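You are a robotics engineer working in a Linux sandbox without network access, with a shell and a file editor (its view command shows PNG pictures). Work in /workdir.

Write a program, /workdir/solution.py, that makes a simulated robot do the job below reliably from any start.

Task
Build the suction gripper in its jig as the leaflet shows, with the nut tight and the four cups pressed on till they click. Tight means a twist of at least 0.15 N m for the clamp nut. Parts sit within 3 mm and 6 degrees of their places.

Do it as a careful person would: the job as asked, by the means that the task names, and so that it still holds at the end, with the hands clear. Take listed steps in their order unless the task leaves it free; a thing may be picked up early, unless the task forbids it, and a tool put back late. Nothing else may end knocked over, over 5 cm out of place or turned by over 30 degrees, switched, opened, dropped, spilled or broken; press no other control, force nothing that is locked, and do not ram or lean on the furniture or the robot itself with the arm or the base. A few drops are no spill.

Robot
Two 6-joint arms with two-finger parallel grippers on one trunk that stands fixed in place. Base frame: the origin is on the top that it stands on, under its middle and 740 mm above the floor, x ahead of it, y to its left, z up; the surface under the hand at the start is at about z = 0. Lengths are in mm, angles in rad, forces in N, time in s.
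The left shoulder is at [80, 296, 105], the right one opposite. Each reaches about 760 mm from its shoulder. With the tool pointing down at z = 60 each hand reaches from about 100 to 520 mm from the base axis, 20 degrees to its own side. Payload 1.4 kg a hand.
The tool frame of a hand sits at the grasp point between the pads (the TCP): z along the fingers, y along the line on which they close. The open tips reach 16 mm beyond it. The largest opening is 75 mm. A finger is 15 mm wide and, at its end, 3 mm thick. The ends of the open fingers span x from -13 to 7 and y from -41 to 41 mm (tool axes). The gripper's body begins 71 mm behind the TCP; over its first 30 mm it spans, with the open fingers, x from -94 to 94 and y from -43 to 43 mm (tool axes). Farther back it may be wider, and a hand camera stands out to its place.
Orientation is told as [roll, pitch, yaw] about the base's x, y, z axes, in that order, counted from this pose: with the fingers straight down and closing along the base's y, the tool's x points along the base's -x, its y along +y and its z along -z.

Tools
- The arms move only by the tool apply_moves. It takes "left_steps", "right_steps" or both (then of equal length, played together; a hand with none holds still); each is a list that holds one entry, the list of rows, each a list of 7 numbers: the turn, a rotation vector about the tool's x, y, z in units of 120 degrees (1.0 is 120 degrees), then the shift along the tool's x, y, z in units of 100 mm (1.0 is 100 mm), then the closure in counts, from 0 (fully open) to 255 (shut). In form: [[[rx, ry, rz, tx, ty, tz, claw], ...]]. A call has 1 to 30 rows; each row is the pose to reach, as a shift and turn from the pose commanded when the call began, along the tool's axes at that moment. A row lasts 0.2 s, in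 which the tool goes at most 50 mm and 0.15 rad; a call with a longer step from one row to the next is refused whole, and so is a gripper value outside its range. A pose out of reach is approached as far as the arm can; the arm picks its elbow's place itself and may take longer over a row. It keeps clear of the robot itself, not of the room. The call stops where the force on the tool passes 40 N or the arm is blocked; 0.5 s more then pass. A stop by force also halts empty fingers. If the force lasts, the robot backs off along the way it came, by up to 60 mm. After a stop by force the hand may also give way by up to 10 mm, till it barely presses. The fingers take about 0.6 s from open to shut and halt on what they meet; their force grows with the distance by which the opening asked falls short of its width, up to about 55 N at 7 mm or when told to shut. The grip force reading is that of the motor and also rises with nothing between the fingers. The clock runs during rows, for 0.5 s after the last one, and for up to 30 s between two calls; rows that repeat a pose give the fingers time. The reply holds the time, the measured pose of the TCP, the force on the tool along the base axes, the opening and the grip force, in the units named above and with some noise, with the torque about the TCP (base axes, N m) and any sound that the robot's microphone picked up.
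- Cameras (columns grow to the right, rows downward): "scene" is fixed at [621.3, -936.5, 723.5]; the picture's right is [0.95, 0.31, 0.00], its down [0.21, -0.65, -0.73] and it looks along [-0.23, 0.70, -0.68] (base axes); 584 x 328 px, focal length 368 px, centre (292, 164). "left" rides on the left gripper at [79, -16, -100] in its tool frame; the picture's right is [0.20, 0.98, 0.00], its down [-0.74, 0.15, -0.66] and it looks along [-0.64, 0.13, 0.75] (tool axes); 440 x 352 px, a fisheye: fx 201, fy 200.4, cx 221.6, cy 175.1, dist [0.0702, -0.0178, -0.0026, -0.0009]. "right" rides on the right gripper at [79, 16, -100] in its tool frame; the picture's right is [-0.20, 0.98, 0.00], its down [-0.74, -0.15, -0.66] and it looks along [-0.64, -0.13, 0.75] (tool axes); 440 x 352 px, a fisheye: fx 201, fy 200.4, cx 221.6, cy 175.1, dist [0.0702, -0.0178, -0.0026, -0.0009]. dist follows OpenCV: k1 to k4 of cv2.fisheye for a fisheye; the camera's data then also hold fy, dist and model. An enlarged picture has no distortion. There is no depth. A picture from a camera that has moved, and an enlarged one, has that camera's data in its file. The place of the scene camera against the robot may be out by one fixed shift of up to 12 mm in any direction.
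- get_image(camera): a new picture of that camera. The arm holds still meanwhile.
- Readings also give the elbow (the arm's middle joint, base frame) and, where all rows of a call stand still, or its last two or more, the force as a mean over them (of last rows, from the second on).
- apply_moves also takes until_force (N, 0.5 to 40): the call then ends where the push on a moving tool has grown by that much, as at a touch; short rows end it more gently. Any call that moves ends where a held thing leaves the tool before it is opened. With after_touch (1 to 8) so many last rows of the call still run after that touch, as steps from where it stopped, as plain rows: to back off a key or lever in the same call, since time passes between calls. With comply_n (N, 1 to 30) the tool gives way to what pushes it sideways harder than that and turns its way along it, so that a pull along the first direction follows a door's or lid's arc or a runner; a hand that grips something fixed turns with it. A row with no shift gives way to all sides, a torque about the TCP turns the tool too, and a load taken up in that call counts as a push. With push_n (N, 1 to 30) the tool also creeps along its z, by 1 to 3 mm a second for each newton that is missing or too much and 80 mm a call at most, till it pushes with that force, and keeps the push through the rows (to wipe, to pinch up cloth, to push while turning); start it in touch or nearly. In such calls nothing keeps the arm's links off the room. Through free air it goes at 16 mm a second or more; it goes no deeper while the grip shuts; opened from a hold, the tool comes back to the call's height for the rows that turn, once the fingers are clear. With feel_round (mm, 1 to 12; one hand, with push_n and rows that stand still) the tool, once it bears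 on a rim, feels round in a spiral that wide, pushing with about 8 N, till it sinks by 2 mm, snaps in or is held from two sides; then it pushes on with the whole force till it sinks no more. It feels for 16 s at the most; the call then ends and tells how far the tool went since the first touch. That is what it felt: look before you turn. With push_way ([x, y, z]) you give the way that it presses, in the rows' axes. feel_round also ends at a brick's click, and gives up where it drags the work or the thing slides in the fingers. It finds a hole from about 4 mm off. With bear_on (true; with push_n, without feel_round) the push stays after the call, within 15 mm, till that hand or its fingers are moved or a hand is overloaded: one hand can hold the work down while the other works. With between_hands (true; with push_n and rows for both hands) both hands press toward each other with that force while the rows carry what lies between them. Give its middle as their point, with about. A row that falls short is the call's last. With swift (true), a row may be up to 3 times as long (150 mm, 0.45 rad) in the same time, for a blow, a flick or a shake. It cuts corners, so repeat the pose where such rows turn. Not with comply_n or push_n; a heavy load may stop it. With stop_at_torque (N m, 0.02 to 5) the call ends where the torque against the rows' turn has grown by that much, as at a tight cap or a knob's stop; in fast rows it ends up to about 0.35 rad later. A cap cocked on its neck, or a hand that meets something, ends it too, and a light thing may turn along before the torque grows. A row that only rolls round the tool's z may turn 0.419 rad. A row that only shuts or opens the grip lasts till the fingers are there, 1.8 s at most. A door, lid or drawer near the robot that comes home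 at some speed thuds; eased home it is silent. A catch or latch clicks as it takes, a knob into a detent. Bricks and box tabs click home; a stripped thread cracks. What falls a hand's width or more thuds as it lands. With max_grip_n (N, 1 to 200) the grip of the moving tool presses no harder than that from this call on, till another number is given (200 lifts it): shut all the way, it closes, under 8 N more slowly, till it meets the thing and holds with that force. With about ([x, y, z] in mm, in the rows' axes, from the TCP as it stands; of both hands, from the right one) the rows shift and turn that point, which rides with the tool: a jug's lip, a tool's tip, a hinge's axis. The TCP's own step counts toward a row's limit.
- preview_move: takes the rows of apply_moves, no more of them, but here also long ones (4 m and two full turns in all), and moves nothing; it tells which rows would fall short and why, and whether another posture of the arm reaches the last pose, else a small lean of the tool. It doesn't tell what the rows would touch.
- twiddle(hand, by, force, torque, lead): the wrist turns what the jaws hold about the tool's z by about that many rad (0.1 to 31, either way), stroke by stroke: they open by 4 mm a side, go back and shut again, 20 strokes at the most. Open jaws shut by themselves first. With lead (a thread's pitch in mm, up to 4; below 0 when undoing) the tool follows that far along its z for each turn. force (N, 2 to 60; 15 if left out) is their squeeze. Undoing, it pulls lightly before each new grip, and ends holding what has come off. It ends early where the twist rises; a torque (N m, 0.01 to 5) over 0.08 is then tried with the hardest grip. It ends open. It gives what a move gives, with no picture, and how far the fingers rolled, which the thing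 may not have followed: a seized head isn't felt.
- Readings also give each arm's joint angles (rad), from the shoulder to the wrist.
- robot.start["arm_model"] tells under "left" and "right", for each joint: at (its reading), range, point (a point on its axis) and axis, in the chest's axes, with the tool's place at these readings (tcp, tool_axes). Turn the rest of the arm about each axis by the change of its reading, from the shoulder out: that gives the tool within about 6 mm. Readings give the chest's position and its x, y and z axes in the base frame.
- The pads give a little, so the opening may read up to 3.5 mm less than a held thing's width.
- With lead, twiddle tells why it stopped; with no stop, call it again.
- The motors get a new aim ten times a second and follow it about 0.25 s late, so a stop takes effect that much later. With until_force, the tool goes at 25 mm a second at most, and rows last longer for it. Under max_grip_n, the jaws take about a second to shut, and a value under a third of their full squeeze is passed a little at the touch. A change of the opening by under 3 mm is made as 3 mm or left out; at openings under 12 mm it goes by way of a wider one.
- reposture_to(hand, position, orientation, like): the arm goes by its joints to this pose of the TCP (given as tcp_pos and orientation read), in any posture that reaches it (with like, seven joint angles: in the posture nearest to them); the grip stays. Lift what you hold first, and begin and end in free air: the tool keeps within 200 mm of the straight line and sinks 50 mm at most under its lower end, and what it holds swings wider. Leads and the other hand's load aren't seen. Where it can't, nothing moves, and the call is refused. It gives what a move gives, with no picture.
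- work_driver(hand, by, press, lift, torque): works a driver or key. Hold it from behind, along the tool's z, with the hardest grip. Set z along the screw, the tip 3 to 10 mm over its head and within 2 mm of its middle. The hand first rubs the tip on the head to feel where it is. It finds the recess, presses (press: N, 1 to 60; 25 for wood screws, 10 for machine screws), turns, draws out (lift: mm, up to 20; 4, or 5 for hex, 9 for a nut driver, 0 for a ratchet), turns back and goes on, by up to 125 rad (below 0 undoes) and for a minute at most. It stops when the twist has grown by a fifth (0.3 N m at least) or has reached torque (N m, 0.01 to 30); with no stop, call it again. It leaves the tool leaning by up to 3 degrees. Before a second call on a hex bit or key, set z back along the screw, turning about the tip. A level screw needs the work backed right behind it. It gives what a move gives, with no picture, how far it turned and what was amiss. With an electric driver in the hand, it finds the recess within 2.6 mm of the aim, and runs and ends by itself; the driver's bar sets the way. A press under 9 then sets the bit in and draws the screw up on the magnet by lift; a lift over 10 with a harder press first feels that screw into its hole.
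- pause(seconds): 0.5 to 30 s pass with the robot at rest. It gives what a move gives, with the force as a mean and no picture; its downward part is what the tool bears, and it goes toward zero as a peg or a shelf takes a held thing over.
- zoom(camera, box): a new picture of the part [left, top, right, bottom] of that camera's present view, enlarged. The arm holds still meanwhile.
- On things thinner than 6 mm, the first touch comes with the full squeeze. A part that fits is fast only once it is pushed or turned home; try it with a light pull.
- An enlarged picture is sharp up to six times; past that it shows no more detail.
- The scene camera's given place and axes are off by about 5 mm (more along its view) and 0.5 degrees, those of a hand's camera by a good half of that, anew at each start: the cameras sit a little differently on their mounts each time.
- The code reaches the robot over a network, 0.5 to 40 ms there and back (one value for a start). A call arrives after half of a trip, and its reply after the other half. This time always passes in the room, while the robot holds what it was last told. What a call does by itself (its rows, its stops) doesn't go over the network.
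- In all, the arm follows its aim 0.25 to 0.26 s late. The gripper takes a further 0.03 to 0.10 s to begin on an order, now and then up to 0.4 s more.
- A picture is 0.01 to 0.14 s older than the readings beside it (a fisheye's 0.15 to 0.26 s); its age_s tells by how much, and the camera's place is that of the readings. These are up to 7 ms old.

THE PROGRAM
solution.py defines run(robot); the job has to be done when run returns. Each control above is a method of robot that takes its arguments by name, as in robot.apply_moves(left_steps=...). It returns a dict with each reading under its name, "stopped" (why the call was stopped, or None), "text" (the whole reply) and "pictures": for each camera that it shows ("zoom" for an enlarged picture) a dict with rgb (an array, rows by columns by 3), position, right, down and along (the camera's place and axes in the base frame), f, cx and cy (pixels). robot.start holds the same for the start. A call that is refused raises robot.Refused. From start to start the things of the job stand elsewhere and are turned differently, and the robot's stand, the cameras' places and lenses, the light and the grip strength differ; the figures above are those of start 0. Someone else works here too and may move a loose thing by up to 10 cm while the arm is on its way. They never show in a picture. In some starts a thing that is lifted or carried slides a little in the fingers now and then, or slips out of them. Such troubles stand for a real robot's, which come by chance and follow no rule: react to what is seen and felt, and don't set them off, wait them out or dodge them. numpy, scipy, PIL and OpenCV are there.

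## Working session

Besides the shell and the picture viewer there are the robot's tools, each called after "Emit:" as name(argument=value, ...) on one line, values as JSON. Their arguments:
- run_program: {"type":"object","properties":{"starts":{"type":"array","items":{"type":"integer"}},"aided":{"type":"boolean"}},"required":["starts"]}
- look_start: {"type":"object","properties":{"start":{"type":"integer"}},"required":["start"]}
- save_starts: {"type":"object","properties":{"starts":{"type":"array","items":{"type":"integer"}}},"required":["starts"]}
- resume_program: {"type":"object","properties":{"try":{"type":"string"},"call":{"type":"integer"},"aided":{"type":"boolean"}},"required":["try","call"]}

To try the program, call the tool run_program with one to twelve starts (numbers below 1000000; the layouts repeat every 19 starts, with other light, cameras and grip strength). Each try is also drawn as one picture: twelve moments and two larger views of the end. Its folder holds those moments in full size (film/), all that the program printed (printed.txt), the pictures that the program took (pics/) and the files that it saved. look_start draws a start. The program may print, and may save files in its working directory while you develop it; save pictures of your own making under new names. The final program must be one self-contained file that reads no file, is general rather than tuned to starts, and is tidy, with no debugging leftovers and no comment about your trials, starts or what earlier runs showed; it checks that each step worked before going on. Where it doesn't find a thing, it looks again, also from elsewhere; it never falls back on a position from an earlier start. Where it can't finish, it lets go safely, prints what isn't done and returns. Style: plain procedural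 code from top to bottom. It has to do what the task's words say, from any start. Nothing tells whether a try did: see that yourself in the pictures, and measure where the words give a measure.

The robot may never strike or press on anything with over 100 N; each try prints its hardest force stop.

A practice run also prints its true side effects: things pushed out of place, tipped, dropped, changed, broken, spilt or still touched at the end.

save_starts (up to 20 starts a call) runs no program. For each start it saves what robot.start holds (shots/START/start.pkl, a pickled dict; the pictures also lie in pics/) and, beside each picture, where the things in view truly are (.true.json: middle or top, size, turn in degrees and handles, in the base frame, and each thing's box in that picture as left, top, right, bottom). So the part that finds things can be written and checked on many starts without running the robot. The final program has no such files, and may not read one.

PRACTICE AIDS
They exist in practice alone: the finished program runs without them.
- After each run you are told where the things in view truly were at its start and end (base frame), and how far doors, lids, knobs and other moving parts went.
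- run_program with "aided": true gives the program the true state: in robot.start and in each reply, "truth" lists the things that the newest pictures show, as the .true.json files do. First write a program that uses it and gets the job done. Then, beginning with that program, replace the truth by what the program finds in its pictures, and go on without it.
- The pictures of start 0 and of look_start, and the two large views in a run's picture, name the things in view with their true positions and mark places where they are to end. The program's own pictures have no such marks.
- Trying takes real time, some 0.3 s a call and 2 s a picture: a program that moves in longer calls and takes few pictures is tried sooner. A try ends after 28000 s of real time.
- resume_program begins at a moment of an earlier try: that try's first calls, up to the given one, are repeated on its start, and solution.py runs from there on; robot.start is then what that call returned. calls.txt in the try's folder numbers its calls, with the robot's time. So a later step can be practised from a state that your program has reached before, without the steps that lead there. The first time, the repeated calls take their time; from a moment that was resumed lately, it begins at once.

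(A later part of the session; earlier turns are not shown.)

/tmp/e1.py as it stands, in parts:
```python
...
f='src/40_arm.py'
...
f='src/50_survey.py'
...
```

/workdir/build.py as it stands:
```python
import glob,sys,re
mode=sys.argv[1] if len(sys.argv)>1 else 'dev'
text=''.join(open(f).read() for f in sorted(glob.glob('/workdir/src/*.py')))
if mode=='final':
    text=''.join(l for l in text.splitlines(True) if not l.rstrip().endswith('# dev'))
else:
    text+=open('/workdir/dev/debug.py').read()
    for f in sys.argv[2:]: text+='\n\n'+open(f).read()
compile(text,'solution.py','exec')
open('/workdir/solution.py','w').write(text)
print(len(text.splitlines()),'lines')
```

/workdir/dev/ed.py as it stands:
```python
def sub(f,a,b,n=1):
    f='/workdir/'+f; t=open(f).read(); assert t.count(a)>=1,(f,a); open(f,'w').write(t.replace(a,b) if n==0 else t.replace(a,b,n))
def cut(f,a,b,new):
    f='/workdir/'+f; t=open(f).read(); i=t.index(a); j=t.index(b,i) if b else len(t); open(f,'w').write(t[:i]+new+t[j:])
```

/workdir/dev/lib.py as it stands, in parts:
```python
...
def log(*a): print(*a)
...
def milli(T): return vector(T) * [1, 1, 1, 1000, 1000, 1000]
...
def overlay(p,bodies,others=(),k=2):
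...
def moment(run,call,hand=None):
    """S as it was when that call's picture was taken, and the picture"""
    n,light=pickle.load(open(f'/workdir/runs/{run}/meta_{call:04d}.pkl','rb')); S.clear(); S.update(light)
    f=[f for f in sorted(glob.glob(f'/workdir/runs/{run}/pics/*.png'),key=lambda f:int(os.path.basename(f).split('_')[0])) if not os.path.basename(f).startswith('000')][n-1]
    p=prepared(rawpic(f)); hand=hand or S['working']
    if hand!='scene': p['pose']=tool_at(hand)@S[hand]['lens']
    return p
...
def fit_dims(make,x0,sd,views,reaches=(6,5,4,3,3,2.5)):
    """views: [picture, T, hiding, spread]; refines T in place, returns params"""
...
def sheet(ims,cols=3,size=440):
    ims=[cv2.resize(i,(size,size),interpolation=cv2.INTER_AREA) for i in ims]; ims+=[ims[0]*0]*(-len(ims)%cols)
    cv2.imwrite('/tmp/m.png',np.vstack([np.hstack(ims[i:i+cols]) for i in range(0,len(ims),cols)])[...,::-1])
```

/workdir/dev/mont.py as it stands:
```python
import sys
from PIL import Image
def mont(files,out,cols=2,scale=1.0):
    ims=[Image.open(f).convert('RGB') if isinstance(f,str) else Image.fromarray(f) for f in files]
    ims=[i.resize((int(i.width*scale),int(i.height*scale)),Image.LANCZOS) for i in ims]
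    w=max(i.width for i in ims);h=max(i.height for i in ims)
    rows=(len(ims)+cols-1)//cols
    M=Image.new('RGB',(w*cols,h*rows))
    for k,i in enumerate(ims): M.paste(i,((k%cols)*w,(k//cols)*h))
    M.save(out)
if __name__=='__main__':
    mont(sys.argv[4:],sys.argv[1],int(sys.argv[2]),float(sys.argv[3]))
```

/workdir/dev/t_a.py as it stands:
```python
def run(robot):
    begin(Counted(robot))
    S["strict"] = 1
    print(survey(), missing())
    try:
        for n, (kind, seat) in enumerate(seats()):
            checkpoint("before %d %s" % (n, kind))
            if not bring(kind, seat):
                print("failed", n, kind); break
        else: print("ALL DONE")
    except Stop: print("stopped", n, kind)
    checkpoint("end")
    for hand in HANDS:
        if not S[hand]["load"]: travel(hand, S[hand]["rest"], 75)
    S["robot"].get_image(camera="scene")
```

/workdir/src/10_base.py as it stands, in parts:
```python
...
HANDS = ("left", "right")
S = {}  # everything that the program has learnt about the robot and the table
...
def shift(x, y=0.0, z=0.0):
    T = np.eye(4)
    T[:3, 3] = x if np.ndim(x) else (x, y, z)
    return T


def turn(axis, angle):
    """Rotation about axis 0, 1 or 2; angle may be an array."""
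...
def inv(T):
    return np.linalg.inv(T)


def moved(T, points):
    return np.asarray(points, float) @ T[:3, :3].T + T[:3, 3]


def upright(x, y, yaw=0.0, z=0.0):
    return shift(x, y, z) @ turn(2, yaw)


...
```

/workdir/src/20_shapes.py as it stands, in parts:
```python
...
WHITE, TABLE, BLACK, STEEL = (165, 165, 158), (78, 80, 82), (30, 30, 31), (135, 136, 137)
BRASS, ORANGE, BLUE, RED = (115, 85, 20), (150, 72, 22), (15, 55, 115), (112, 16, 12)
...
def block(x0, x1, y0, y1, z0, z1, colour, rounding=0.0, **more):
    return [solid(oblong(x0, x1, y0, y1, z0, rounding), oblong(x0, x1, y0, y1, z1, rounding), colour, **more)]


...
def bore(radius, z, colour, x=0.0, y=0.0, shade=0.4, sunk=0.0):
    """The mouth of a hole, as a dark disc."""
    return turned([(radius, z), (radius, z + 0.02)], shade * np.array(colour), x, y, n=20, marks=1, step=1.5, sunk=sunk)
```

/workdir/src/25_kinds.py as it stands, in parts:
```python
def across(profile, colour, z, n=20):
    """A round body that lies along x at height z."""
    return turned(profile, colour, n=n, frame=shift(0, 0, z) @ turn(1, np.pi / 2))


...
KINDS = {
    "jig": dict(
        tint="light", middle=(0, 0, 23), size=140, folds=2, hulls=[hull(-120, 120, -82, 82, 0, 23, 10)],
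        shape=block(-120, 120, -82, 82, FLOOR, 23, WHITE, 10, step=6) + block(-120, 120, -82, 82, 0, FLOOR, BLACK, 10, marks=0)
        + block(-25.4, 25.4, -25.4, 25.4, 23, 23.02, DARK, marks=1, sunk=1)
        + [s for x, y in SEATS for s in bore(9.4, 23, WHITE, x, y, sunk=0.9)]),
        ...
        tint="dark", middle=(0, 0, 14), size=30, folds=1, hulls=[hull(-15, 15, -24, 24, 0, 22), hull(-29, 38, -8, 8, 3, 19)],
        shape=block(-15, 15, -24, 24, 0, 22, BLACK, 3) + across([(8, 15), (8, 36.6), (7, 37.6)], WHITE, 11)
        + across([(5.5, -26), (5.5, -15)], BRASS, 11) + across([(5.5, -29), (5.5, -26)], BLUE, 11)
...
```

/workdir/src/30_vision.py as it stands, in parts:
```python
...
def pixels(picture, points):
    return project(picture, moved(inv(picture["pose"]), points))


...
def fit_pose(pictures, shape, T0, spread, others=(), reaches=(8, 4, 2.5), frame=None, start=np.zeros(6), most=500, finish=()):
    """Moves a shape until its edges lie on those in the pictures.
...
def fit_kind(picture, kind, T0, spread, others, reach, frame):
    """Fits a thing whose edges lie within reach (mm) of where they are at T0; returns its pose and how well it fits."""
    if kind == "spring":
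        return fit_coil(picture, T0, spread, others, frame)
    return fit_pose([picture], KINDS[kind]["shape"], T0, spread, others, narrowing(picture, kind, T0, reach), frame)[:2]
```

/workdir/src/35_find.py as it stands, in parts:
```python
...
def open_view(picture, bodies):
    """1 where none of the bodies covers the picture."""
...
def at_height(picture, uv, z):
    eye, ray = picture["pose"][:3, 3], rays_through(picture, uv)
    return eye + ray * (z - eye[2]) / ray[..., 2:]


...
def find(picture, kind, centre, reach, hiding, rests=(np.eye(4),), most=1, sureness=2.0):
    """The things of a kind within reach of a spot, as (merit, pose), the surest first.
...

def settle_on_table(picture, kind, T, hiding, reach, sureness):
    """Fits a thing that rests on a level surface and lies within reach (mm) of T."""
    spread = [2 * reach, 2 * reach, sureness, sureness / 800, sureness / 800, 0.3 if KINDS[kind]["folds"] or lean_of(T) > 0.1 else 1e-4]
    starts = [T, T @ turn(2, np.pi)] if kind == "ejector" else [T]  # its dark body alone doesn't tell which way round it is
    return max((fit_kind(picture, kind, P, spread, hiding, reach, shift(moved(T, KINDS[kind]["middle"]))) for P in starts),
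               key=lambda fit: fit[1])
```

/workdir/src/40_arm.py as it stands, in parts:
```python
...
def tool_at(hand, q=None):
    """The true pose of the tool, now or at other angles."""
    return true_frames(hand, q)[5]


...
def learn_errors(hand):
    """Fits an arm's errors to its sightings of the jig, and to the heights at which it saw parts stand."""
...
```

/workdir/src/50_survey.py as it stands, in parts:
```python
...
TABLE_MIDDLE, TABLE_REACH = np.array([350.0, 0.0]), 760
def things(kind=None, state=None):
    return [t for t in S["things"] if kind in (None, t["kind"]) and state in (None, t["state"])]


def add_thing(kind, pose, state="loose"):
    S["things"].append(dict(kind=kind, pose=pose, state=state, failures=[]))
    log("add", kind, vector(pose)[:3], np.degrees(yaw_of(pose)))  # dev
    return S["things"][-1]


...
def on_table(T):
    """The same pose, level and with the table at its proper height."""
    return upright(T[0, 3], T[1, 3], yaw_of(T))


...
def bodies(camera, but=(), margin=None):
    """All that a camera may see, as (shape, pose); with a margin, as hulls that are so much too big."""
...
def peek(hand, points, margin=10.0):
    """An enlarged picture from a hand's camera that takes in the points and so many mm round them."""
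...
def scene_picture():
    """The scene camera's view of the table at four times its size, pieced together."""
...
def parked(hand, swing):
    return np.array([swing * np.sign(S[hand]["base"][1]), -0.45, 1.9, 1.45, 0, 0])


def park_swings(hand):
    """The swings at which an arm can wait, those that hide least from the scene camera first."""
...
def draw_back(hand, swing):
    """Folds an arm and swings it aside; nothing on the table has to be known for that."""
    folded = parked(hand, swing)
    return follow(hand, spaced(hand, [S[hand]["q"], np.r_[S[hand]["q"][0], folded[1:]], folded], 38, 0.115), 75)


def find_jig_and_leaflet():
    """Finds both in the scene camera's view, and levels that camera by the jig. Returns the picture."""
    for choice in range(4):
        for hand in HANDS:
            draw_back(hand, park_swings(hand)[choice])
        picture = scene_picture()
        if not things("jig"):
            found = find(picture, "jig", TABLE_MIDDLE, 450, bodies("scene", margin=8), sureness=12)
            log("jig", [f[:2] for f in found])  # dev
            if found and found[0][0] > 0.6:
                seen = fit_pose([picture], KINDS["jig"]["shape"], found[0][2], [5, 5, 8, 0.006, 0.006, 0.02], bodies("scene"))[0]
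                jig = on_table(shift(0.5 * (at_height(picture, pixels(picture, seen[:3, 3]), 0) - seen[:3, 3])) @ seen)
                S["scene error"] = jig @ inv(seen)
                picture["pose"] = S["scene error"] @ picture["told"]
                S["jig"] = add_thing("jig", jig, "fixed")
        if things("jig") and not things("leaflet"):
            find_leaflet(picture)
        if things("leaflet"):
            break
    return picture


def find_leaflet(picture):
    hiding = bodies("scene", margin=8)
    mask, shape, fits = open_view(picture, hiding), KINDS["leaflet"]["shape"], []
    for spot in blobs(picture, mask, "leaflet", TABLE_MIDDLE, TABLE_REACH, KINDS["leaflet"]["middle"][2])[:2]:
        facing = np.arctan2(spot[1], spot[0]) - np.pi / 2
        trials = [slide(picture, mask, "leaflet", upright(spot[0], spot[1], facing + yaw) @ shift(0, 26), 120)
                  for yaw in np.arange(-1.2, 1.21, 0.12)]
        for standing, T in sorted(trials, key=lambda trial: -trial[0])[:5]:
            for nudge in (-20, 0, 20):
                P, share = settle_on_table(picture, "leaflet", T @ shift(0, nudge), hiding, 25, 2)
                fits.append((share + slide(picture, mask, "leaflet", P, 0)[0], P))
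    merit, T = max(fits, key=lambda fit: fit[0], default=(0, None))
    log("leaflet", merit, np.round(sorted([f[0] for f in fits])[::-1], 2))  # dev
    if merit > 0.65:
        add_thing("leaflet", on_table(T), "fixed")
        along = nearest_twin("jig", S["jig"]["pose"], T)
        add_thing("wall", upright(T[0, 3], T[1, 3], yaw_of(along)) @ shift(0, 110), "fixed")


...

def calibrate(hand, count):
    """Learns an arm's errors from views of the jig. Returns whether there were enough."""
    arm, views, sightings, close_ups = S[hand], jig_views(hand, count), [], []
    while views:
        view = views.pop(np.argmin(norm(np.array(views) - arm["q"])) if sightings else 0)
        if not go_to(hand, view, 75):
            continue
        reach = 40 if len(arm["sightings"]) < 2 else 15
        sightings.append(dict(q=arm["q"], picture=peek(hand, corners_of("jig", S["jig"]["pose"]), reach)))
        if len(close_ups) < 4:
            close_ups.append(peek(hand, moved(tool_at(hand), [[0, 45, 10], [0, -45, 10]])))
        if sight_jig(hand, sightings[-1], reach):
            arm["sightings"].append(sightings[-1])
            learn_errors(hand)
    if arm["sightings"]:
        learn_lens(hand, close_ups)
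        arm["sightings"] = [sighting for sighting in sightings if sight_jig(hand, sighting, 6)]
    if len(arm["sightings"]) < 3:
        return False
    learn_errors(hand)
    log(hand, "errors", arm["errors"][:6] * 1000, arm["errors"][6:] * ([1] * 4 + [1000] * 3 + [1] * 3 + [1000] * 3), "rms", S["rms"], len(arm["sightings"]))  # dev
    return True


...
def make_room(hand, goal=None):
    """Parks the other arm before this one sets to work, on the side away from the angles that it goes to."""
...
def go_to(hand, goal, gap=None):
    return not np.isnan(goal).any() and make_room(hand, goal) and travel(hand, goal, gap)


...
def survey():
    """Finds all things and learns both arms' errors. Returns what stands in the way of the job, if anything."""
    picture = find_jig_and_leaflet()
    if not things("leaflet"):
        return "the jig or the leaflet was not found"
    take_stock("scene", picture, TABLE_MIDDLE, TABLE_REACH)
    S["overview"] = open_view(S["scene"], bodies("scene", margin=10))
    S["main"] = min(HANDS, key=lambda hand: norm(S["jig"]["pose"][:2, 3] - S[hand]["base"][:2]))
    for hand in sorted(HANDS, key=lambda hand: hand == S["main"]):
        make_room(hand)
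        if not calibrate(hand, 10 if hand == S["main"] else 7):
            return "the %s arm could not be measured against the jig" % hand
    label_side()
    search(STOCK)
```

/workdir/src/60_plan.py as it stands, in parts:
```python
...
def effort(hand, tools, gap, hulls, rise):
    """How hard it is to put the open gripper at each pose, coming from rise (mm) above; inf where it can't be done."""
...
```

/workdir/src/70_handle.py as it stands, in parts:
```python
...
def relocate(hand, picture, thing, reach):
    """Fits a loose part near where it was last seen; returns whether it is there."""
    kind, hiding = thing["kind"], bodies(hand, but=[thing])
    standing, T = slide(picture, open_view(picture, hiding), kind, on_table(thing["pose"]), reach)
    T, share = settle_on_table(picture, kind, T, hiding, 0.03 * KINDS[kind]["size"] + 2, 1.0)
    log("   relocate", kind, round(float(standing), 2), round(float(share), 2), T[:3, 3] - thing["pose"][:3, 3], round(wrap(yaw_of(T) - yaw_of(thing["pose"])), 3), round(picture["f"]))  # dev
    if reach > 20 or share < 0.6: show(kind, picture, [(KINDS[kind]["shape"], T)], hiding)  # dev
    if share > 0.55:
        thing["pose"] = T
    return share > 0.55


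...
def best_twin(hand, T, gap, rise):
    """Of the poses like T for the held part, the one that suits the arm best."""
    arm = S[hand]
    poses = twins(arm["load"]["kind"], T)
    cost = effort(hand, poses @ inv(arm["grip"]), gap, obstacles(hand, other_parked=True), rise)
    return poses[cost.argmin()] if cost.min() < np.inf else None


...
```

```bash
cd /workdir && cat > /tmp/e.py <<'E'
exec(open('/workdir/dev/ed.py').read())
cut('src/50_survey.py','def find_jig_and_leaflet','    mask, shape, fits = open_view','''def find_jig(camera, picture, centre, reach):
    """Adds the jig if a picture shows it; the scene camera is levelled by it."""
    found = find(picture, "jig", centre, reach, bodies(camera, margin=8), sureness=12)
    log("jig", camera, [f[:2] for f in found])  # dev
    if found and found[0][0] > 0.6:
        seen = fit_pose([picture], KINDS["jig"]["shape"], found[0][2], [5, 5, 8, 0.006, 0.006, 0.02], bodies(camera))[0]
        jig = on_table(shift(0.5 * (at_height(picture, pixels(picture, seen[:3, 3]), 0) - seen[:3, 3])) @ seen)
        picture["pose"] = jig @ inv(seen) @ picture["pose"]
        S["jig"], S["adrift"] = add_thing("jig", jig, "fixed"), camera != "scene"
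        if camera == "scene":
            S["scene error"] = jig @ inv(seen)


def find_jig_and_leaflet():
    """Finds both: with the scene camera, or else with the hands' cameras from high up. Returns the scene camera's picture."""
    for choice in range(2):
        for hand in HANDS:
            draw_back(hand, park_swings(hand)[choice])
        overview = scene_picture()
        S["overview"] = open_view(S["scene"], bodies("scene", margin=10))
        if not things("jig"):
            find_jig("scene", overview, TABLE_MIDDLE, 450)
        if things("jig"):
            find_leaflet("scene", overview)
        if things("leaflet"):
            return overview
    for (shoulder, elbow), swing, hand in itertools.product(((-0.42, 1.62), (-0.55, 1.45)), (0.3, -0.4, 1.0), HANDS):
        if not things("leaflet") and go_to(hand, np.r_[parked(hand, swing)[0], shoulder, elbow, 1.45, 0, 0], 75):
            picture = peek(hand, moved(tool_at(hand), [[x, y, 300] for x in (-200, 120) for y in (-300, 300)]))
            if not things("jig"):
                find_jig(hand, picture, at_height(picture, np.array(picture["size"]) / 2, 0), 300)
                if things("jig"):
                    find_leaflet("scene", overview)
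            if things("jig") and not things("leaflet"):
                find_leaflet(hand, picture)
    return overview


def find_leaflet(camera, picture):
    hiding = bodies(camera, margin=8)
''')
sub('src/50_survey.py','''    S["overview"] = open_view(S["scene"], bodies("scene", margin=10))
    S["main"]''','''    S["main"]''')
sub('src/50_survey.py','''    learn_errors(hand)
    log(hand, "errors"''','''    learn_errors(hand)
    if S["adrift"]:
        anchor_jig(hand)
    log(hand, "errors"''')
sub('src/50_survey.py','def calibrate(','''def anchor_jig(hand):
    """Moves a jig that only a hand's camera has found so that this arm stands where it is told to."""
    arm = S[hand]
    drift = upright(*(arm["base"][:2] + arm["errors"][7:9]), arm["errors"][0] + arm["errors"][12]) @ shift(*-arm["base"][:2])
    S["jig"]["pose"], S["adrift"] = inv(drift) @ S["jig"]["pose"], False
    log("anchor", milli(drift), S["jig"]["pose"][:3, 3])  # dev
    arm["errors"][[0, 7, 8, 12]] = 0
    learn_errors(hand)


def calibrate(''')
sub('src/50_survey.py','''    for hand in sorted(HANDS, key=lambda hand: hand == S["main"]):
        make_room(hand)
''','''    for hand in sorted(HANDS, key=lambda hand: (hand == S["main"]) != S["adrift"]):
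''')
# sturdier fit on the table
cut('src/35_find.py','    starts = [T, T @ turn(2, np.pi)]','','''    starts = [T, T @ turn(2, np.pi)] if kind == "ejector" else [T]  # its dark body alone doesn't tell which way round it is
    best = T, 0.0
    for x, y in ((0, 0), (1, 0), (-1, 0), (0, 1), (0, -1)):
        for P in shift(x * reach, y * reach) @ np.array(starts):
            best = max(best, fit_kind(picture, kind, P, spread, hiding, reach, shift(moved(P, KINDS[kind]["middle"]))), key=lambda fit: fit[1])
        if best[1] > 0.75 or not thorough:
            break
    return best
''')
sub('src/35_find.py','def settle_on_table(picture, kind, T, hiding, reach, sureness):','def settle_on_table(picture, kind, T, hiding, reach, sureness, thorough=False):')
sub('src/70_handle.py','0.03 * KINDS[kind]["size"] + 2, 1.0)','0.03 * KINDS[kind]["size"] + 2.5, 1.0, thorough=True)')
sub('src/70_handle.py','cost = effort(hand, poses @ inv(arm["grip"]), gap,','cost = effort(hand, shift(0, 0, 3) @ poses @ inv(arm["grip"]), gap,')
E
python3 /tmp/e.py
cat > /tmp/a.py <<'E'
exec(open('/workdir/dev/lib.py').read())
views=[]
for run,c in (('035_start41',253),('035_start41',258),('035_start42',264),('035_start42',269),('035_start40',296),('035_start42',248)):
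    p=moment(run,c); hand=S['working']; th=things('ejector')[0]
    print(relocate(hand,p,th,21)); views.append([p,th['pose'],bodies(hand,but=[th]),[3,3,3,.004,.004,.02]])
def make(w,l,h,rs,s0,s1,rf,f1,f2,rn):
    return (block(-w,w,-l,l,0,h,BLACK,3)+across([(rn,w),(rn,s0)],STEEL,11)+across([(rs-1,s0),(rs,s0+1),(rs,s1-1),(rs-1,s1)],WHITE,11)
      +across([(rf,-f1),(rf,-w)],BRASS,11)+across([(rf,-f2),(rf,-f1)],BLUE,11)+bore(7.5,h,BLACK)+bore(3,h,BLACK,0,17)+bore(3,h,BLACK,0,-17))
for run,c in (('035_start40',320),):
    p=moment(run,c); hand=S['working']; th=things('ejector')[0]; views.append([p,th['pose'],bodies(hand,but=[th]),[3,3,3,.004,.004,.02]])
x=fit_dims(make,[15,24,22,8,18,37.6,5.5,26,29,5],[.2,.2,.2,1,2,2,1,2,2,1],views,(9,8,6,5,4,3,3,2.5))
sheet([overlay(v[0],[(make(*x),v[1])],v[2]) for v in views[::2]],2,600)
E
grep -h "measure ejector" runs/035_start4[02]/log.txt | cut -c1-60; python3 /tmp/a.py
```

```text
 458  581 #296    measure ejector 0.84 [-0.39  0.89  0.87] z
 367  438 #248    measure ejector 0.83 [ 0.05 -0.03 -0.05] z
   relocate ejector 0.75 0.81 [-0.05  0.54  0.62] 0.001 772
True
   relocate ejector 0.75 0.8 [-0.07  0.52  0.62] 0.001 793
True
   relocate ejector 0.77 0.76 [-0.16 -0.6   0.81] 0.006 758
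True
   relocate ejector 0.78 0.77 [-0.15 -0.75  0.75] 0.003 771
True
   relocate ejector 0.88 0.81 [-0.7   0.88  0.86] -0.001 559
True
   relocate ejector 0.85 0.83 [ 1.09 -0.27 -0.04] 0.0 643
True
dims [14.87, 23.94, 21.99, 8.08, 16.92, 37.86, 5.6, 26.0, 29.08, 4.91] +- [0.04, 0.05, 0.06, 0.03, 0.05, 0.08, 0.04, 0.07, 0.08, 0.08] share [0.87 0.89 0.87 0.87 0.94 0.9  0.95]
```

View /tmp/m.png

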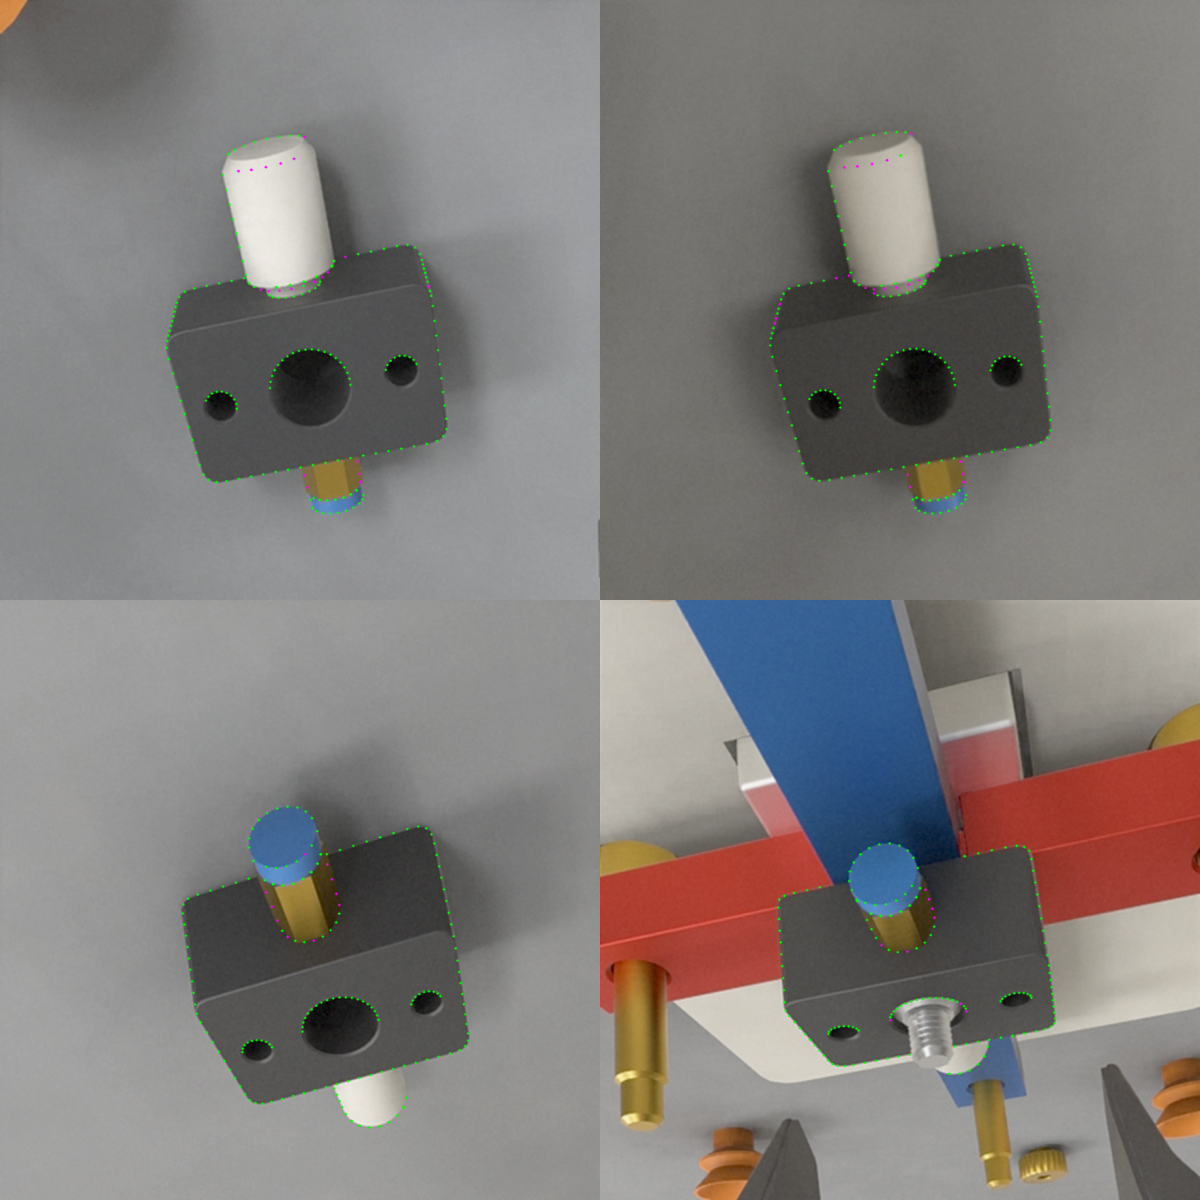

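```bash
cd /workdir && cat > /tmp/e.py <<'E'
exec(open('/workdir/dev/ed.py').read())
sub('src/25_kinds.py','block(-15, 15, -24, 24, 0, 22, BLACK, 3) + across([(8, 15), (8, 36.6), (7, 37.6)], WHITE, 11)',
 'block(-14.9, 14.9, -24, 24, 0, 22, BLACK, 3) + across([(5, 15), (5, 17)], STEEL, 11)\n        + across([(7, 17), (8, 18), (8, 36.9), (7, 37.9)], WHITE, 11)')
E
python3 /tmp/e.py; python3 build.py dev dev/t_a.py
cat > dev/sum.sh <<'E'
#!/bin/bash
# sum.sh run [n]: notable lines of every start of a run
for d in /workdir/runs/$1_*; do echo "== $(basename $d) $(tail -1 $d/log.txt | awk '{print $1"s real",$2"s"}') $(tail -1 $d/printed.txt | cut -c1-100)"
grep -h "INSPECT\|UNLOAD\|FORGET\|HEARD\|RESYNC\|no way\|NOT HELD\|anchor\|to \[\|LOST\|SLID" $d/log.txt | grep -v "heard: snap\|torque grew" | sed 's/  */ /g; s/^ //' | cut -d' ' -f3- | cut -c1-140 | uniq -f1 | head -${2:-8}; done
E
chmod +x dev/sum.sh
```

```text
1942 lines
```

Emit:
run_program(starts=[45,41,40,42,39,43,51,52])

```text
start 45: the program crashed; ended at 1042 s after 491 calls; force stops 0; side effects: none; picture: runs/037_start45/film.png
truly, at the start (base frame, mm): square hub middle [265.0, 3.0, 35.0], turned -138.0 degrees; long arm middle [347.0, 30.0, 8.0], turned -44.0 degrees; short arm middle [583.0, -200.0, 11.0], turned -114.0 degrees; vacuum ejector middle [470.0, -363.0, 11.0], turned -35.0 degrees; cup stem middle [183.0, -180.0, 36.0], turned -143.0 degrees; coil spring middle [199.0, 152.0, 12.0], turned -23.0 degrees; cup stem middle [351.0, 83.0, 36.0], turned -66.0 degrees; coil spring middle [137.0, 74.0, 12.0], turned -7.0 degrees; cup stem middle [213.0, 73.0, 36.0], turned 90.0 degrees; coil spring middle [72.0, 132.0, 12.0], turned 66.0 degrees; cup stem middle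 [83.0, 20.0, 36.0], turned 157.0 degrees; coil spring middle [89.0, -96.0, 12.0], turned -141.0 degrees; clamp nut middle [501.0, -444.0, 9.0], turned 53.0 degrees; suction cup middle [415.0, -405.0, 16.0], turned 143.0 degrees; suction cup middle [610.0, -370.0, 16.0], turned 116.0 degrees; suction cup middle [461.0, -89.0, 16.0], turned -165.0 degrees
truly, at the end (base frame, mm): square hub middle [364.0, -202.0, 45.0], turned -136.0 degrees; long arm middle [364.0, -202.0, 40.0], turned 135.0 degrees; short arm middle [364.0, -202.0, 43.0], turned -45.0 degrees; vacuum ejector middle [367.0, -205.0, 59.0], turned -45.0 degrees; cup stem middle [406.0, -159.0, 46.0], turned -144.0 degrees; coil spring middle [199.0, 152.0, 12.0], turned -23.0 degrees; cup stem middle [321.0, -244.0, 46.0], turned -96.0 degrees; coil spring middle [137.0, 74.0, 12.0], turned -7.0 degrees; cup stem middle [297.0, -134.0, 46.0], turned 60.0 degrees; coil spring middle [72.0, 132.0, 12.0], turned 66.0 degrees; cup stem middle [431.0, -269.0, 46.0], turned 169.0 degrees; coil spring middle [89.0, -96.0, 12.0], turned -141.0 degrees; clamp nut middle [364.0, -202.0, 79.0], turned 34.0 degrees; suction cup middle [415.0, -405.0, 16.0], turned 143.0 degrees; suction cup middle [610.0, -370.0, 16.0], turned 116.0 degrees; suction cup middle [461.0, -89.0, 16.0], turned -165.0 degrees
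None []
Traceback (most recent call last):
  File "solution.py", line 1935, in run
    if not bring(kind, seat):
           ~~~~~^^^^^^^^^^^^
  File "solution.py", line 1875, in bring
    if not pick(hand, thing, grasp):
           ~~~~^^^^^^^^^^^^^^^^^^^^
  File "solution.py", line 1571, in pick
    if not go_to(hand, angles_for(hand, above(hand, T, 108 - T[2, 3])), wide_gap(kind)):
           ~~~~~^^^^^^^^^^^^^^^^^^^^^^^^^^^^^^^^^^^^^^^^^^^^^^^^^^^^^^^^^^^^^^^^^^^^^^^
  File "solution.py", line 1333, in go_to
    return not np.isnan(goal).any() and make_room(hand, goal) and travel(hand, goal, gap)
                                        ~~~~~~~~~^^^^^^^^^^^^
  File "solution.py", line 1329, in make_room
    return norm(S[other]["q"] - S[other]["rest"]) < 0.2 or travel(other, S[other]["rest"], 75)
                                                           ~~~~~~^^^^^^^^^^^^^^^^^^^^^^^^^^^^^
  File "solution.py", line 894, in travel
    return way is not None and follow(hand, spaced(hand, way, 38, 0.115), gap)
                               ~~~~~~^^^^^^^^^^^^^^^^^^^^^^^^^^^^^^^^^^^^^^^^^
  File "solution.py", line 887, in follow
    return send(hand, np.array([*led, led[-1], path[-1]]) + lead, gap, **options)
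  File "solution.py", line 879, in send
    reset_aim(hand)
    ~~~~~~~~~^^^^^^
  File "solution.py", line 857, in reset_aim
    note(S["robot"].reposture_to(hand=hand, position=T[:3, 3].tolist(), orientation=angles.tolist()))
         ~~~~~~~~~~~~~~~~~~~~~~~^^^^^^^^^^^^^^^^^^^^^^^^^^^^^^^^^^^^^^^^^^^^^^^^^^^^^^^^^^^^^^^^^^^^
  File "solution.py", line 1916, in call
    r = getattr(self.robot, name)(**k)
Refused: it found no way there; nothing moved

start 41: the program crashed; ended at 1198 s after 597 calls; force stops 0; side effects: none; picture: runs/037_start41/film.png
truly, at the start (base frame, mm): square hub middle [158.0, -102.0, 35.0], turned 21.0 degrees; long arm middle [467.0, -12.0, 8.0], turned -90.0 degrees; short arm middle [429.0, -361.0, 11.0], turned 98.0 degrees; vacuum ejector middle [202.0, -389.0, 11.0], turned 91.0 degrees; cup stem middle [442.0, -152.0, 36.0], turned -58.0 degrees; coil spring middle [514.0, 93.0, 12.0], turned -136.0 degrees; cup stem middle [302.0, -33.0, 36.0], turned 92.0 degrees; coil spring middle [266.0, 237.0, 12.0], turned 175.0 degrees; cup stem middle [282.0, 164.0, 36.0], turned 130.0 degrees; coil spring middle [358.0, 291.0, 12.0], turned -63.0 degrees; cup stem middle [218.0, 142.0, 36.0], turned -159.0 degrees; coil spring middle [380.0, -24.0, 12.0], turned -49.0 degrees; clamp nut middle [357.0, -465.0, 9.0], turned -100.0 degrees; suction cup middle [372.0, -534.0, 16.0], turned 8.0 degrees; suction cup middle [114.0, -510.0, 16.0], turned 74.0 degrees; suction cup middle [273.0, -621.0, 16.0], turned -56.0 degrees
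truly, at the end (base frame, mm): square hub middle [315.0, -200.0, 45.0], turned 0.0 degrees; long arm middle [315.0, -200.0, 40.0], turned -90.0 degrees; short arm middle [315.0, -200.0, 43.0], turned 90.0 degrees; vacuum ejector middle [315.0, -205.0, 59.0], turned -90.0 degrees; coil spring middle [316.0, -295.0, 60.0], turned 178.0 degrees; cup stem middle [375.0, -200.0, 46.0], turned 61.0 degrees; coil spring middle [315.0, -105.0, 60.0], turned 139.0 degrees; cup stem middle [255.0, -200.0, 46.0], turned 85.0 degrees; coil spring middle [254.0, -200.0, 60.0], turned -125.0 degrees; cup stem middle [315.0, -295.0, 46.0], turned 144.0 degrees; coil spring middle [375.0, -200.0, 60.0], turned -77.0 degrees; clamp nut middle [315.0, -200.0, 79.0], turned -20.0 degrees; suction cup middle [372.0, -534.0, 16.0], turned 8.0 degrees; suction cup middle [114.0, -510.0, 16.0], turned 74.0 degrees; suction cup middle [273.0, -621.0, 16.0], turned -56.0 degrees; suction cup middle [160.0, -312.0, 16.0], turned -15.0 degrees
None []
Traceback (most recent call last):
  File "solution.py", line 1935, in run
    if not bring(kind, seat):
           ~~~~~^^^^^^^^^^^^
  File "solution.py", line 1875, in bring
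    if not pick(hand, thing, grasp):
           ~~~~^^^^^^^^^^^^^^^^^^^^
  File "solution.py", line 1581, in pick
    glide(hand, above(hand, T, 10))
    ~~~~~^^^^^^^^^^^^^^^^^^^^^^^^^^
  File "solution.py", line 904, in glide
    return len(path) > 0 and follow(hand, np.vstack([S[hand]["q"], path]), gap)
                             ~~~~~~^^^^^^^^^^^^^^^^^^^^^^^^^^^^^^^^^^^^^^^^^^^^
  File "solution.py", line 887, in follow
    return send(hand, np.array([*led, led[-1], path[-1]]) + lead, gap, **options)
  File "solution.py", line 879, in send
    reset_aim(hand)
    ~~~~~~~~~^^^^^^
  File "solution.py", line 857, in reset_aim
    note(S["robot"].reposture_to(hand=hand, position=T[:3, 3].tolist(), orientation=angles.tolist()))
         ~~~~~~~~~~~~~~~~~~~~~~~^^^^^^^^^^^^^^^^^^^^^^^^^^^^^^^^^^^^^^^^^^^^^^^^^^^^^^^^^^^^^^^^^^^^
  File "solution.py", line 1916, in call
    r = getattr(self.robot, name)(**k)
Refused: it found no way there; nothing moved

start 40: the program ran to its end; ended at 1414 s after 730 calls; force stops 0; side effects: none; picture: runs/037_start40/film.png
truly, at the start (base frame, mm): square hub middle [137.0, 34.0, 35.0], turned 156.0 degrees; long arm middle [360.0, -17.0, 8.0], turned 129.0 degrees; short arm middle [587.0, -213.0, 11.0], turned 38.0 degrees; vacuum ejector middle [548.0, -635.0, 11.0], turned -54.0 degrees; cup stem middle [234.0, -120.0, 36.0], turned -99.0 degrees; coil spring middle [186.0, 186.0, 12.0], turned -145.0 degrees; cup stem middle [188.0, -40.0, 36.0], turned -26.0 degrees; coil spring middle [248.0, 89.0, 12.0], turned -150.0 degrees; cup stem middle [95.0, -150.0, 36.0], turned -8.0 degrees; coil spring middle [236.0, -66.0, 12.0], turned 47.0 degrees; cup stem middle [180.0, -229.0, 36.0],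 turned 63.0 degrees; coil spring middle [76.0, 90.0, 12.0], turned -106.0 degrees; clamp nut middle [608.0, -439.0, 9.0], turned 77.0 degrees; suction cup middle [415.0, -458.0, 16.0], turned -145.0 degrees; suction cup middle [482.0, -150.0, 16.0], turned -51.0 degrees; suction cup middle [588.0, -307.0, 16.0], turned -113.0 degrees
truly, at the end (base frame, mm): square hub middle [364.0, -202.0, 45.0], turned 135.0 degrees; long arm middle [364.0, -202.0, 40.0], turned -45.0 degrees; short arm middle [364.0, -202.0, 43.0], turned 135.0 degrees; vacuum ejector middle [367.0, -205.0, 59.0], turned -45.0 degrees; coil spring middle [321.0, -244.0, 60.0], turned 165.0 degrees; cup stem middle [322.0, -244.0, 46.0], turned -74.0 degrees; coil spring middle [296.0, -134.0, 60.0], turned 176.0 degrees; cup stem middle [431.0, -269.0, 46.0], turned -52.0 degrees; coil spring middle [406.0, -159.0, 60.0], turned 3.0 degrees; cup stem middle [406.0, -159.0, 46.0], turned 78.0 degrees; coil spring middle [431.0, -269.0, 60.0], turned 147.0 degrees; clamp nut middle [364.0, -202.0, 79.0], turned 138.0 degrees; suction cup middle [406.0, -159.0, 88.0], turned -101.0 degrees; suction cup middle [431.0, -269.0, 88.0], turned -110.0 degrees; suction cup middle [297.0, -134.0, 88.0], turned -97.0 degrees; suction cup middle [322.0, -244.0, 88.0], turned 71.0 degrees
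None []
ALL DONE

start 42: the program ran to its end; ended at 2491 s after 1052 calls; force stops 0; side effects: none; picture: runs/037_start42/film.png
truly, at the start (base frame, mm): square hub middle [207.0, -14.0, 35.0], turned -18.0 degrees; long arm middle [367.0, 0.0, 8.0], turned -51.0 degrees; short arm middle [611.0, -218.0, 11.0], turned 56.0 degrees; vacuum ejector middle [553.0, -327.0, 11.0], turned 161.0 degrees; cup stem middle [387.0, 156.0, 36.0], turned 168.0 degrees; coil spring middle [286.0, -314.0, 12.0], turned -10.0 degrees; cup stem middle [256.0, -85.0, 36.0], turned -116.0 degrees; coil spring middle [409.0, 101.0, 12.0], turned 137.0 degrees; cup stem middle [218.0, -230.0, 36.0], turned 39.0 degrees; coil spring middle [219.0, 103.0, 12.0], turned 113.0 degrees; cup stem middle [312.0, 197.0, 36.0], turned 163.0 degrees; coil spring middle [256.0, 200.0, 12.0], turned 92.0 degrees; clamp nut middle [480.0, -132.0, 9.0], turned 106.0 degrees; suction cup middle [514.0, -420.0, 16.0], turned -167.0 degrees; suction cup middle [450.0, -497.0, 16.0], turned -125.0 degrees; suction cup middle [517.0, -611.0, 16.0], turned -155.0 degrees
truly, at the end (base frame, mm): square hub middle [364.0, -202.0, 45.0], turned -46.0 degrees; long arm middle [364.0, -201.0, 40.0], turned 135.0 degrees; short arm middle [364.0, -202.0, 43.0], turned 135.0 degrees; vacuum ejector middle [367.0, -205.0, 59.0], turned -46.0 degrees; cup stem middle [322.0, -244.0, 46.0], turned 123.0 degrees; coil spring middle [286.0, -314.0, 12.0], turned -10.0 degrees; cup stem middle [431.0, -269.0, 46.0], turned -161.0 degrees; coil spring middle [406.0, -160.0, 60.0], turned 141.0 degrees; cup stem middle [406.0, -159.0, 46.0], turned 53.0 degrees; coil spring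 middle [219.0, 103.0, 12.0], turned 113.0 degrees; cup stem middle [297.0, -134.0, 46.0], turned 132.0 degrees; coil spring middle [431.0, -269.0, 60.0], turned 18.0 degrees; clamp nut middle [364.0, -202.0, 79.0], turned -157.0 degrees; suction cup middle [514.0, -420.0, 16.0], turned -167.0 degrees; suction cup middle [450.0, -497.0, 16.0], turned -125.0 degrees; suction cup middle [517.0, -611.0, 16.0], turned -155.0 degrees
None []
failed 11 spring

start 39: the program ran to its end; ended at 950 s after 463 calls; force stops 0; side effects: none; picture: runs/037_start39/film.png
truly, at the start (base frame, mm): square hub middle [433.0, 12.0, 35.0], turned -41.0 degrees; long arm middle [233.0, 181.0, 8.0], turned 146.0 degrees; short arm middle [542.0, -113.0, 11.0], turned 57.0 degrees; vacuum ejector middle [495.0, -273.0, 11.0], turned 164.0 degrees; cup stem middle [32.0, 177.0, 36.0], turned -116.0 degrees; coil spring middle [121.0, -147.0, 12.0], turned -56.0 degrees; cup stem middle [43.0, 82.0, 36.0], turned -29.0 degrees; cup stem middle [238.0, 70.0, 36.0], turned 1.0 degrees; coil spring middle [74.0, 43.0, 12.0], turned 64.0 degrees; cup stem middle [398.0, 115.0, 36.0], turned 178.0 degrees; coil spring middle [-21.0, 82.0, 12.0], turned -82.0 degrees; clamp nut middle [648.0, -466.0, 9.0], turned -66.0 degrees; suction cup middle [604.0, -246.0, 16.0], turned -30.0 degrees; suction cup middle [403.0, -358.0, 16.0], turned 66.0 degrees; suction cup middle [574.0, -420.0, 16.0], turned 55.0 degrees; suction cup middle [389.0, -464.0, 16.0], turned 178.0 degrees
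truly, at the end (base frame, mm): square hub middle [329.0, -95.0, 45.0], turned -46.0 degrees; long arm middle [328.0, -96.0, 40.0], turned 135.0 degrees; short arm middle [328.0, -96.0, 43.0], turned 135.0 degrees; vacuum ejector middle [332.0, -99.0, 59.0], turned -44.0 degrees; cup stem middle [261.0, -28.0, 46.0], turned -147.0 degrees; coil spring middle [121.0, -147.0, 12.0], turned -56.0 degrees; cup stem middle [371.0, -53.0, 46.0], turned -89.0 degrees; coil spring middle [113.0, -42.0, 12.0], turned -71.0 degrees; cup stem middle [396.0, -163.0, 46.0], turned -29.0 degrees; coil spring middle [74.0, 43.0, 12.0], turned 64.0 degrees; cup stem middle [286.0, -138.0, 46.0], turned 163.0 degrees; coil spring middle [-21.0, 82.0, 12.0], turned -82.0 degrees; clamp nut middle [329.0, -95.0, 79.0], turned -8.0 degrees; suction cup middle [604.0, -246.0, 16.0], turned -30.0 degrees; suction cup middle [403.0, -358.0, 16.0], turned 66.0 degrees; suction cup middle [574.0, -420.0, 16.0], turned 55.0 degrees
None ['spring']
failed 9 spring

start 43: the program ran to its end; ended at 1417 s after 729 calls; force stops 0; side effects: none; picture: runs/037_start43/film.png
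truly, at the start (base frame, mm): square hub middle [242.0, -79.0, 35.0], turned 36.0 degrees; long arm middle [228.0, 193.0, 8.0], turned -24.0 degrees; short arm middle [573.0, -230.0, 11.0], turned 48.0 degrees; vacuum ejector middle [539.0, -520.0, 11.0], turned -144.0 degrees; cup stem middle [61.0, 64.0, 36.0], turned 33.0 degrees; coil spring middle [343.0, 46.0, 12.0], turned 31.0 degrees; cup stem middle [18.0, 110.0, 36.0], turned 72.0 degrees; coil spring middle [181.0, -290.0, 12.0], turned -92.0 degrees; cup stem middle [120.0, 31.0, 36.0], turned -56.0 degrees; cup stem middle [261.0, 21.0, 36.0], turned 95.0 degrees; coil spring middle [394.0, -14.0, 12.0], turned 159.0 degrees; clamp nut middle [554.0, -306.0, 9.0], turned 96.0 degrees; suction cup middle [460.0, -85.0, 16.0], turned 9.0 degrees; suction cup middle [437.0, -462.0, 16.0], turned 148.0 degrees; suction cup middle [681.0, -374.0, 16.0], turned 67.0 degrees; suction cup middle [304.0, -432.0, 16.0], turned -34.0 degrees
truly, at the end (base frame, mm): square hub middle [364.0, -202.0, 45.0], turned 44.0 degrees; long arm middle [364.0, -202.0, 40.0], turned 135.0 degrees; short arm middle [364.0, -202.0, 43.0], turned 135.0 degrees; vacuum ejector middle [367.0, -205.0, 59.0], turned -45.0 degrees; cup stem middle [431.0, -269.0, 46.0], turned -74.0 degrees; coil spring middle [322.0, -244.0, 60.0], turned 2.0 degrees; cup stem middle [322.0, -244.0, 46.0], turned -48.0 degrees; coil spring middle [406.0, -159.0, 60.0], turned -44.0 degrees; cup stem middle [406.0, -159.0, 46.0], turned -115.0 degrees; coil spring middle [431.0, -269.0, 60.0], turned -157.0 degrees; cup stem middle [297.0, -134.0, 46.0], turned 65.0 degrees; coil spring middle [297.0, -135.0, 60.0], turned 143.0 degrees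; clamp nut middle [364.0, -202.0, 79.0], turned -108.0 degrees; suction cup middle [297.0, -134.0, 88.0], turned 21.0 degrees; suction cup middle [431.0, -269.0, 88.0], turned 177.0 degrees; suction cup middle [322.0, -244.0, 88.0], turned 82.0 degrees
None []
ALL DONE

start 51: the program crashed; ended at 60 s after 36 calls; force stops 0; side effects: none; picture: runs/037_start51/film.png
truly, at the start (base frame, mm): square hub middle [442.0, -67.0, 35.0], turned -25.0 degrees; long arm middle [280.0, -332.0, 8.0], turned 133.0 degrees; short arm middle [610.0, -298.0, 11.0], turned 134.0 degrees; vacuum ejector middle [413.0, -422.0, 11.0], turned -133.0 degrees; cup stem middle [370.0, 8.0, 36.0], turned 48.0 degrees; coil spring middle [478.0, -117.0, 12.0], turned 129.0 degrees; cup stem middle [211.0, 175.0, 36.0], turned 42.0 degrees; coil spring middle [321.0, 35.0, 12.0], turned 125.0 degrees; cup stem middle [303.0, -37.0, 36.0], turned -83.0 degrees; cup stem middle [248.0, 65.0, 36.0], turned 23.0 degrees; coil spring middle [381.0, -29.0, 12.0], turned -134.0 degrees; clamp nut middle [544.0, -576.0, 9.0], turned -125.0 degrees; suction cup middle [524.0, -164.0, 16.0], turned -170.0 degrees; suction cup middle [515.0, -460.0, 16.0], turned -57.0 degrees; suction cup middle [488.0, -387.0, 16.0], turned -3.0 degrees; suction cup middle [466.0, -509.0, 16.0], turned -126.0 degrees
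truly, at the end (base frame, mm): square hub middle [442.0, -67.0, 35.0], turned -25.0 degrees; long arm middle [280.0, -332.0, 8.0], turned 133.0 degrees; short arm middle [610.0, -298.0, 11.0], turned 134.0 degrees; vacuum ejector middle [413.0, -422.0, 11.0], turned -133.0 degrees; cup stem middle [370.0, 8.0, 36.0], turned 48.0 degrees; coil spring middle [478.0, -117.0, 12.0], turned 129.0 degrees; cup stem middle [211.0, 175.0, 36.0], turned 42.0 degrees; coil spring middle [321.0, 35.0, 12.0], turned 125.0 degrees; cup stem middle [303.0, -37.0, 36.0], turned -83.0 degrees; cup stem middle [248.0, 65.0, 36.0], turned 23.0 degrees; coil spring middle [381.0, -29.0, 12.0], turned -134.0 degrees; clamp nut middle [544.0, -576.0, 9.0], turned -125.0 degrees; suction cup middle [524.0, -164.0, 16.0], turned -170.0 degrees; suction cup middle [515.0, -460.0, 16.0], turned -57.0 degrees; suction cup middle [488.0, -387.0, 16.0], turned -3.0 degrees; suction cup middle [466.0, -509.0, 16.0], turned -126.0 degrees
the left arm could not be measured against the jig ['spring']
Traceback (most recent call last):
  File "solution.py", line 1933, in run
    for n, (kind, seat) in enumerate(seats()):
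                                     ~~~~~^^
  File "solution.py", line 1831, in seats
    jig, base = S["front"], S[S["main"]]["base"]
                ~^^^^^^^^^
KeyError: 'front'

start 52: the program ran to its end; ended at 1232 s after 636 calls; force stops 0; side effects: none; picture: runs/037_start52/film.png
truly, at the start (base frame, mm): square hub middle [127.0, -150.0, 35.0], turned -111.0 degrees; long arm middle [104.0, -29.0, 8.0], turned -147.0 degrees; short arm middle [534.0, -168.0, 11.0], turned 66.0 degrees; vacuum ejector middle [442.0, -429.0, 11.0], turned 154.0 degrees; cup stem middle [384.0, -21.0, 36.0], turned 25.0 degrees; coil spring middle [171.0, -54.0, 12.0], turned -87.0 degrees; cup stem middle [265.0, 55.0, 36.0], turned -72.0 degrees; coil spring middle [287.0, -304.0, 12.0], turned -9.0 degrees; cup stem middle [230.0, -33.0, 36.0], turned -51.0 degrees; coil spring middle [306.0, 199.0, 12.0], turned -32.0 degrees; cup stem middle [109.0, 133.0, 36.0], turned 32.0 degrees; coil spring middle [235.0, 157.0, 12.0], turned -102.0 degrees; clamp nut middle [478.0, -370.0, 9.0], turned -41.0 degrees; suction cup middle [425.0, -61.0, 16.0], turned -16.0 degrees; suction cup middle [560.0, -366.0, 16.0], turned 97.0 degrees; suction cup middle [535.0, -560.0, 16.0], turned -53.0 degrees
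truly, at the end (base frame, mm): square hub middle [364.0, -202.0, 45.0], turned -135.0 degrees; long arm middle [364.0, -202.0, 40.0], turned 135.0 degrees; short arm middle [364.0, -202.0, 43.0], turned 135.0 degrees; vacuum ejector middle [367.0, -205.0, 59.0], turned -45.0 degrees; cup stem middle [297.0, -134.0, 46.0], turned 11.0 degrees; coil spring middle [406.0, -160.0, 60.0], turned -141.0 degrees; cup stem middle [431.0, -269.0, 46.0], turned -131.0 degrees; coil spring middle [322.0, -244.0, 60.0], turned 61.0 degrees; cup stem middle [406.0, -159.0, 46.0], turned -96.0 degrees; coil spring middle [296.0, -135.0, 60.0], turned -73.0 degrees; cup stem middle [322.0, -244.0, 46.0], turned 17.0 degrees; coil spring middle [431.0, -269.0, 60.0], turned -177.0 degrees; clamp nut middle [364.0, -202.0, 79.0], turned 21.0 degrees; suction cup middle [406.0, -159.0, 88.0], turned -31.0 degrees; suction cup middle [431.0, -269.0, 88.0], turned 97.0 degrees; suction cup middle [322.0, -244.0, 88.0], turned 14.0 degrees
None []
ALL DONE
```

```bash
cd /workdir; dev/sum.sh 036
```

```text
== 036_*  tail: cannot open '/workdir/runs/036_*/log.txt' for reading: No such file or directory
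tail: cannot open '/workdir/runs/036_*/printed.txt' for reading: No such file or directory
grep: /workdir/runs/036_*/log.txt: No such file or directory
```

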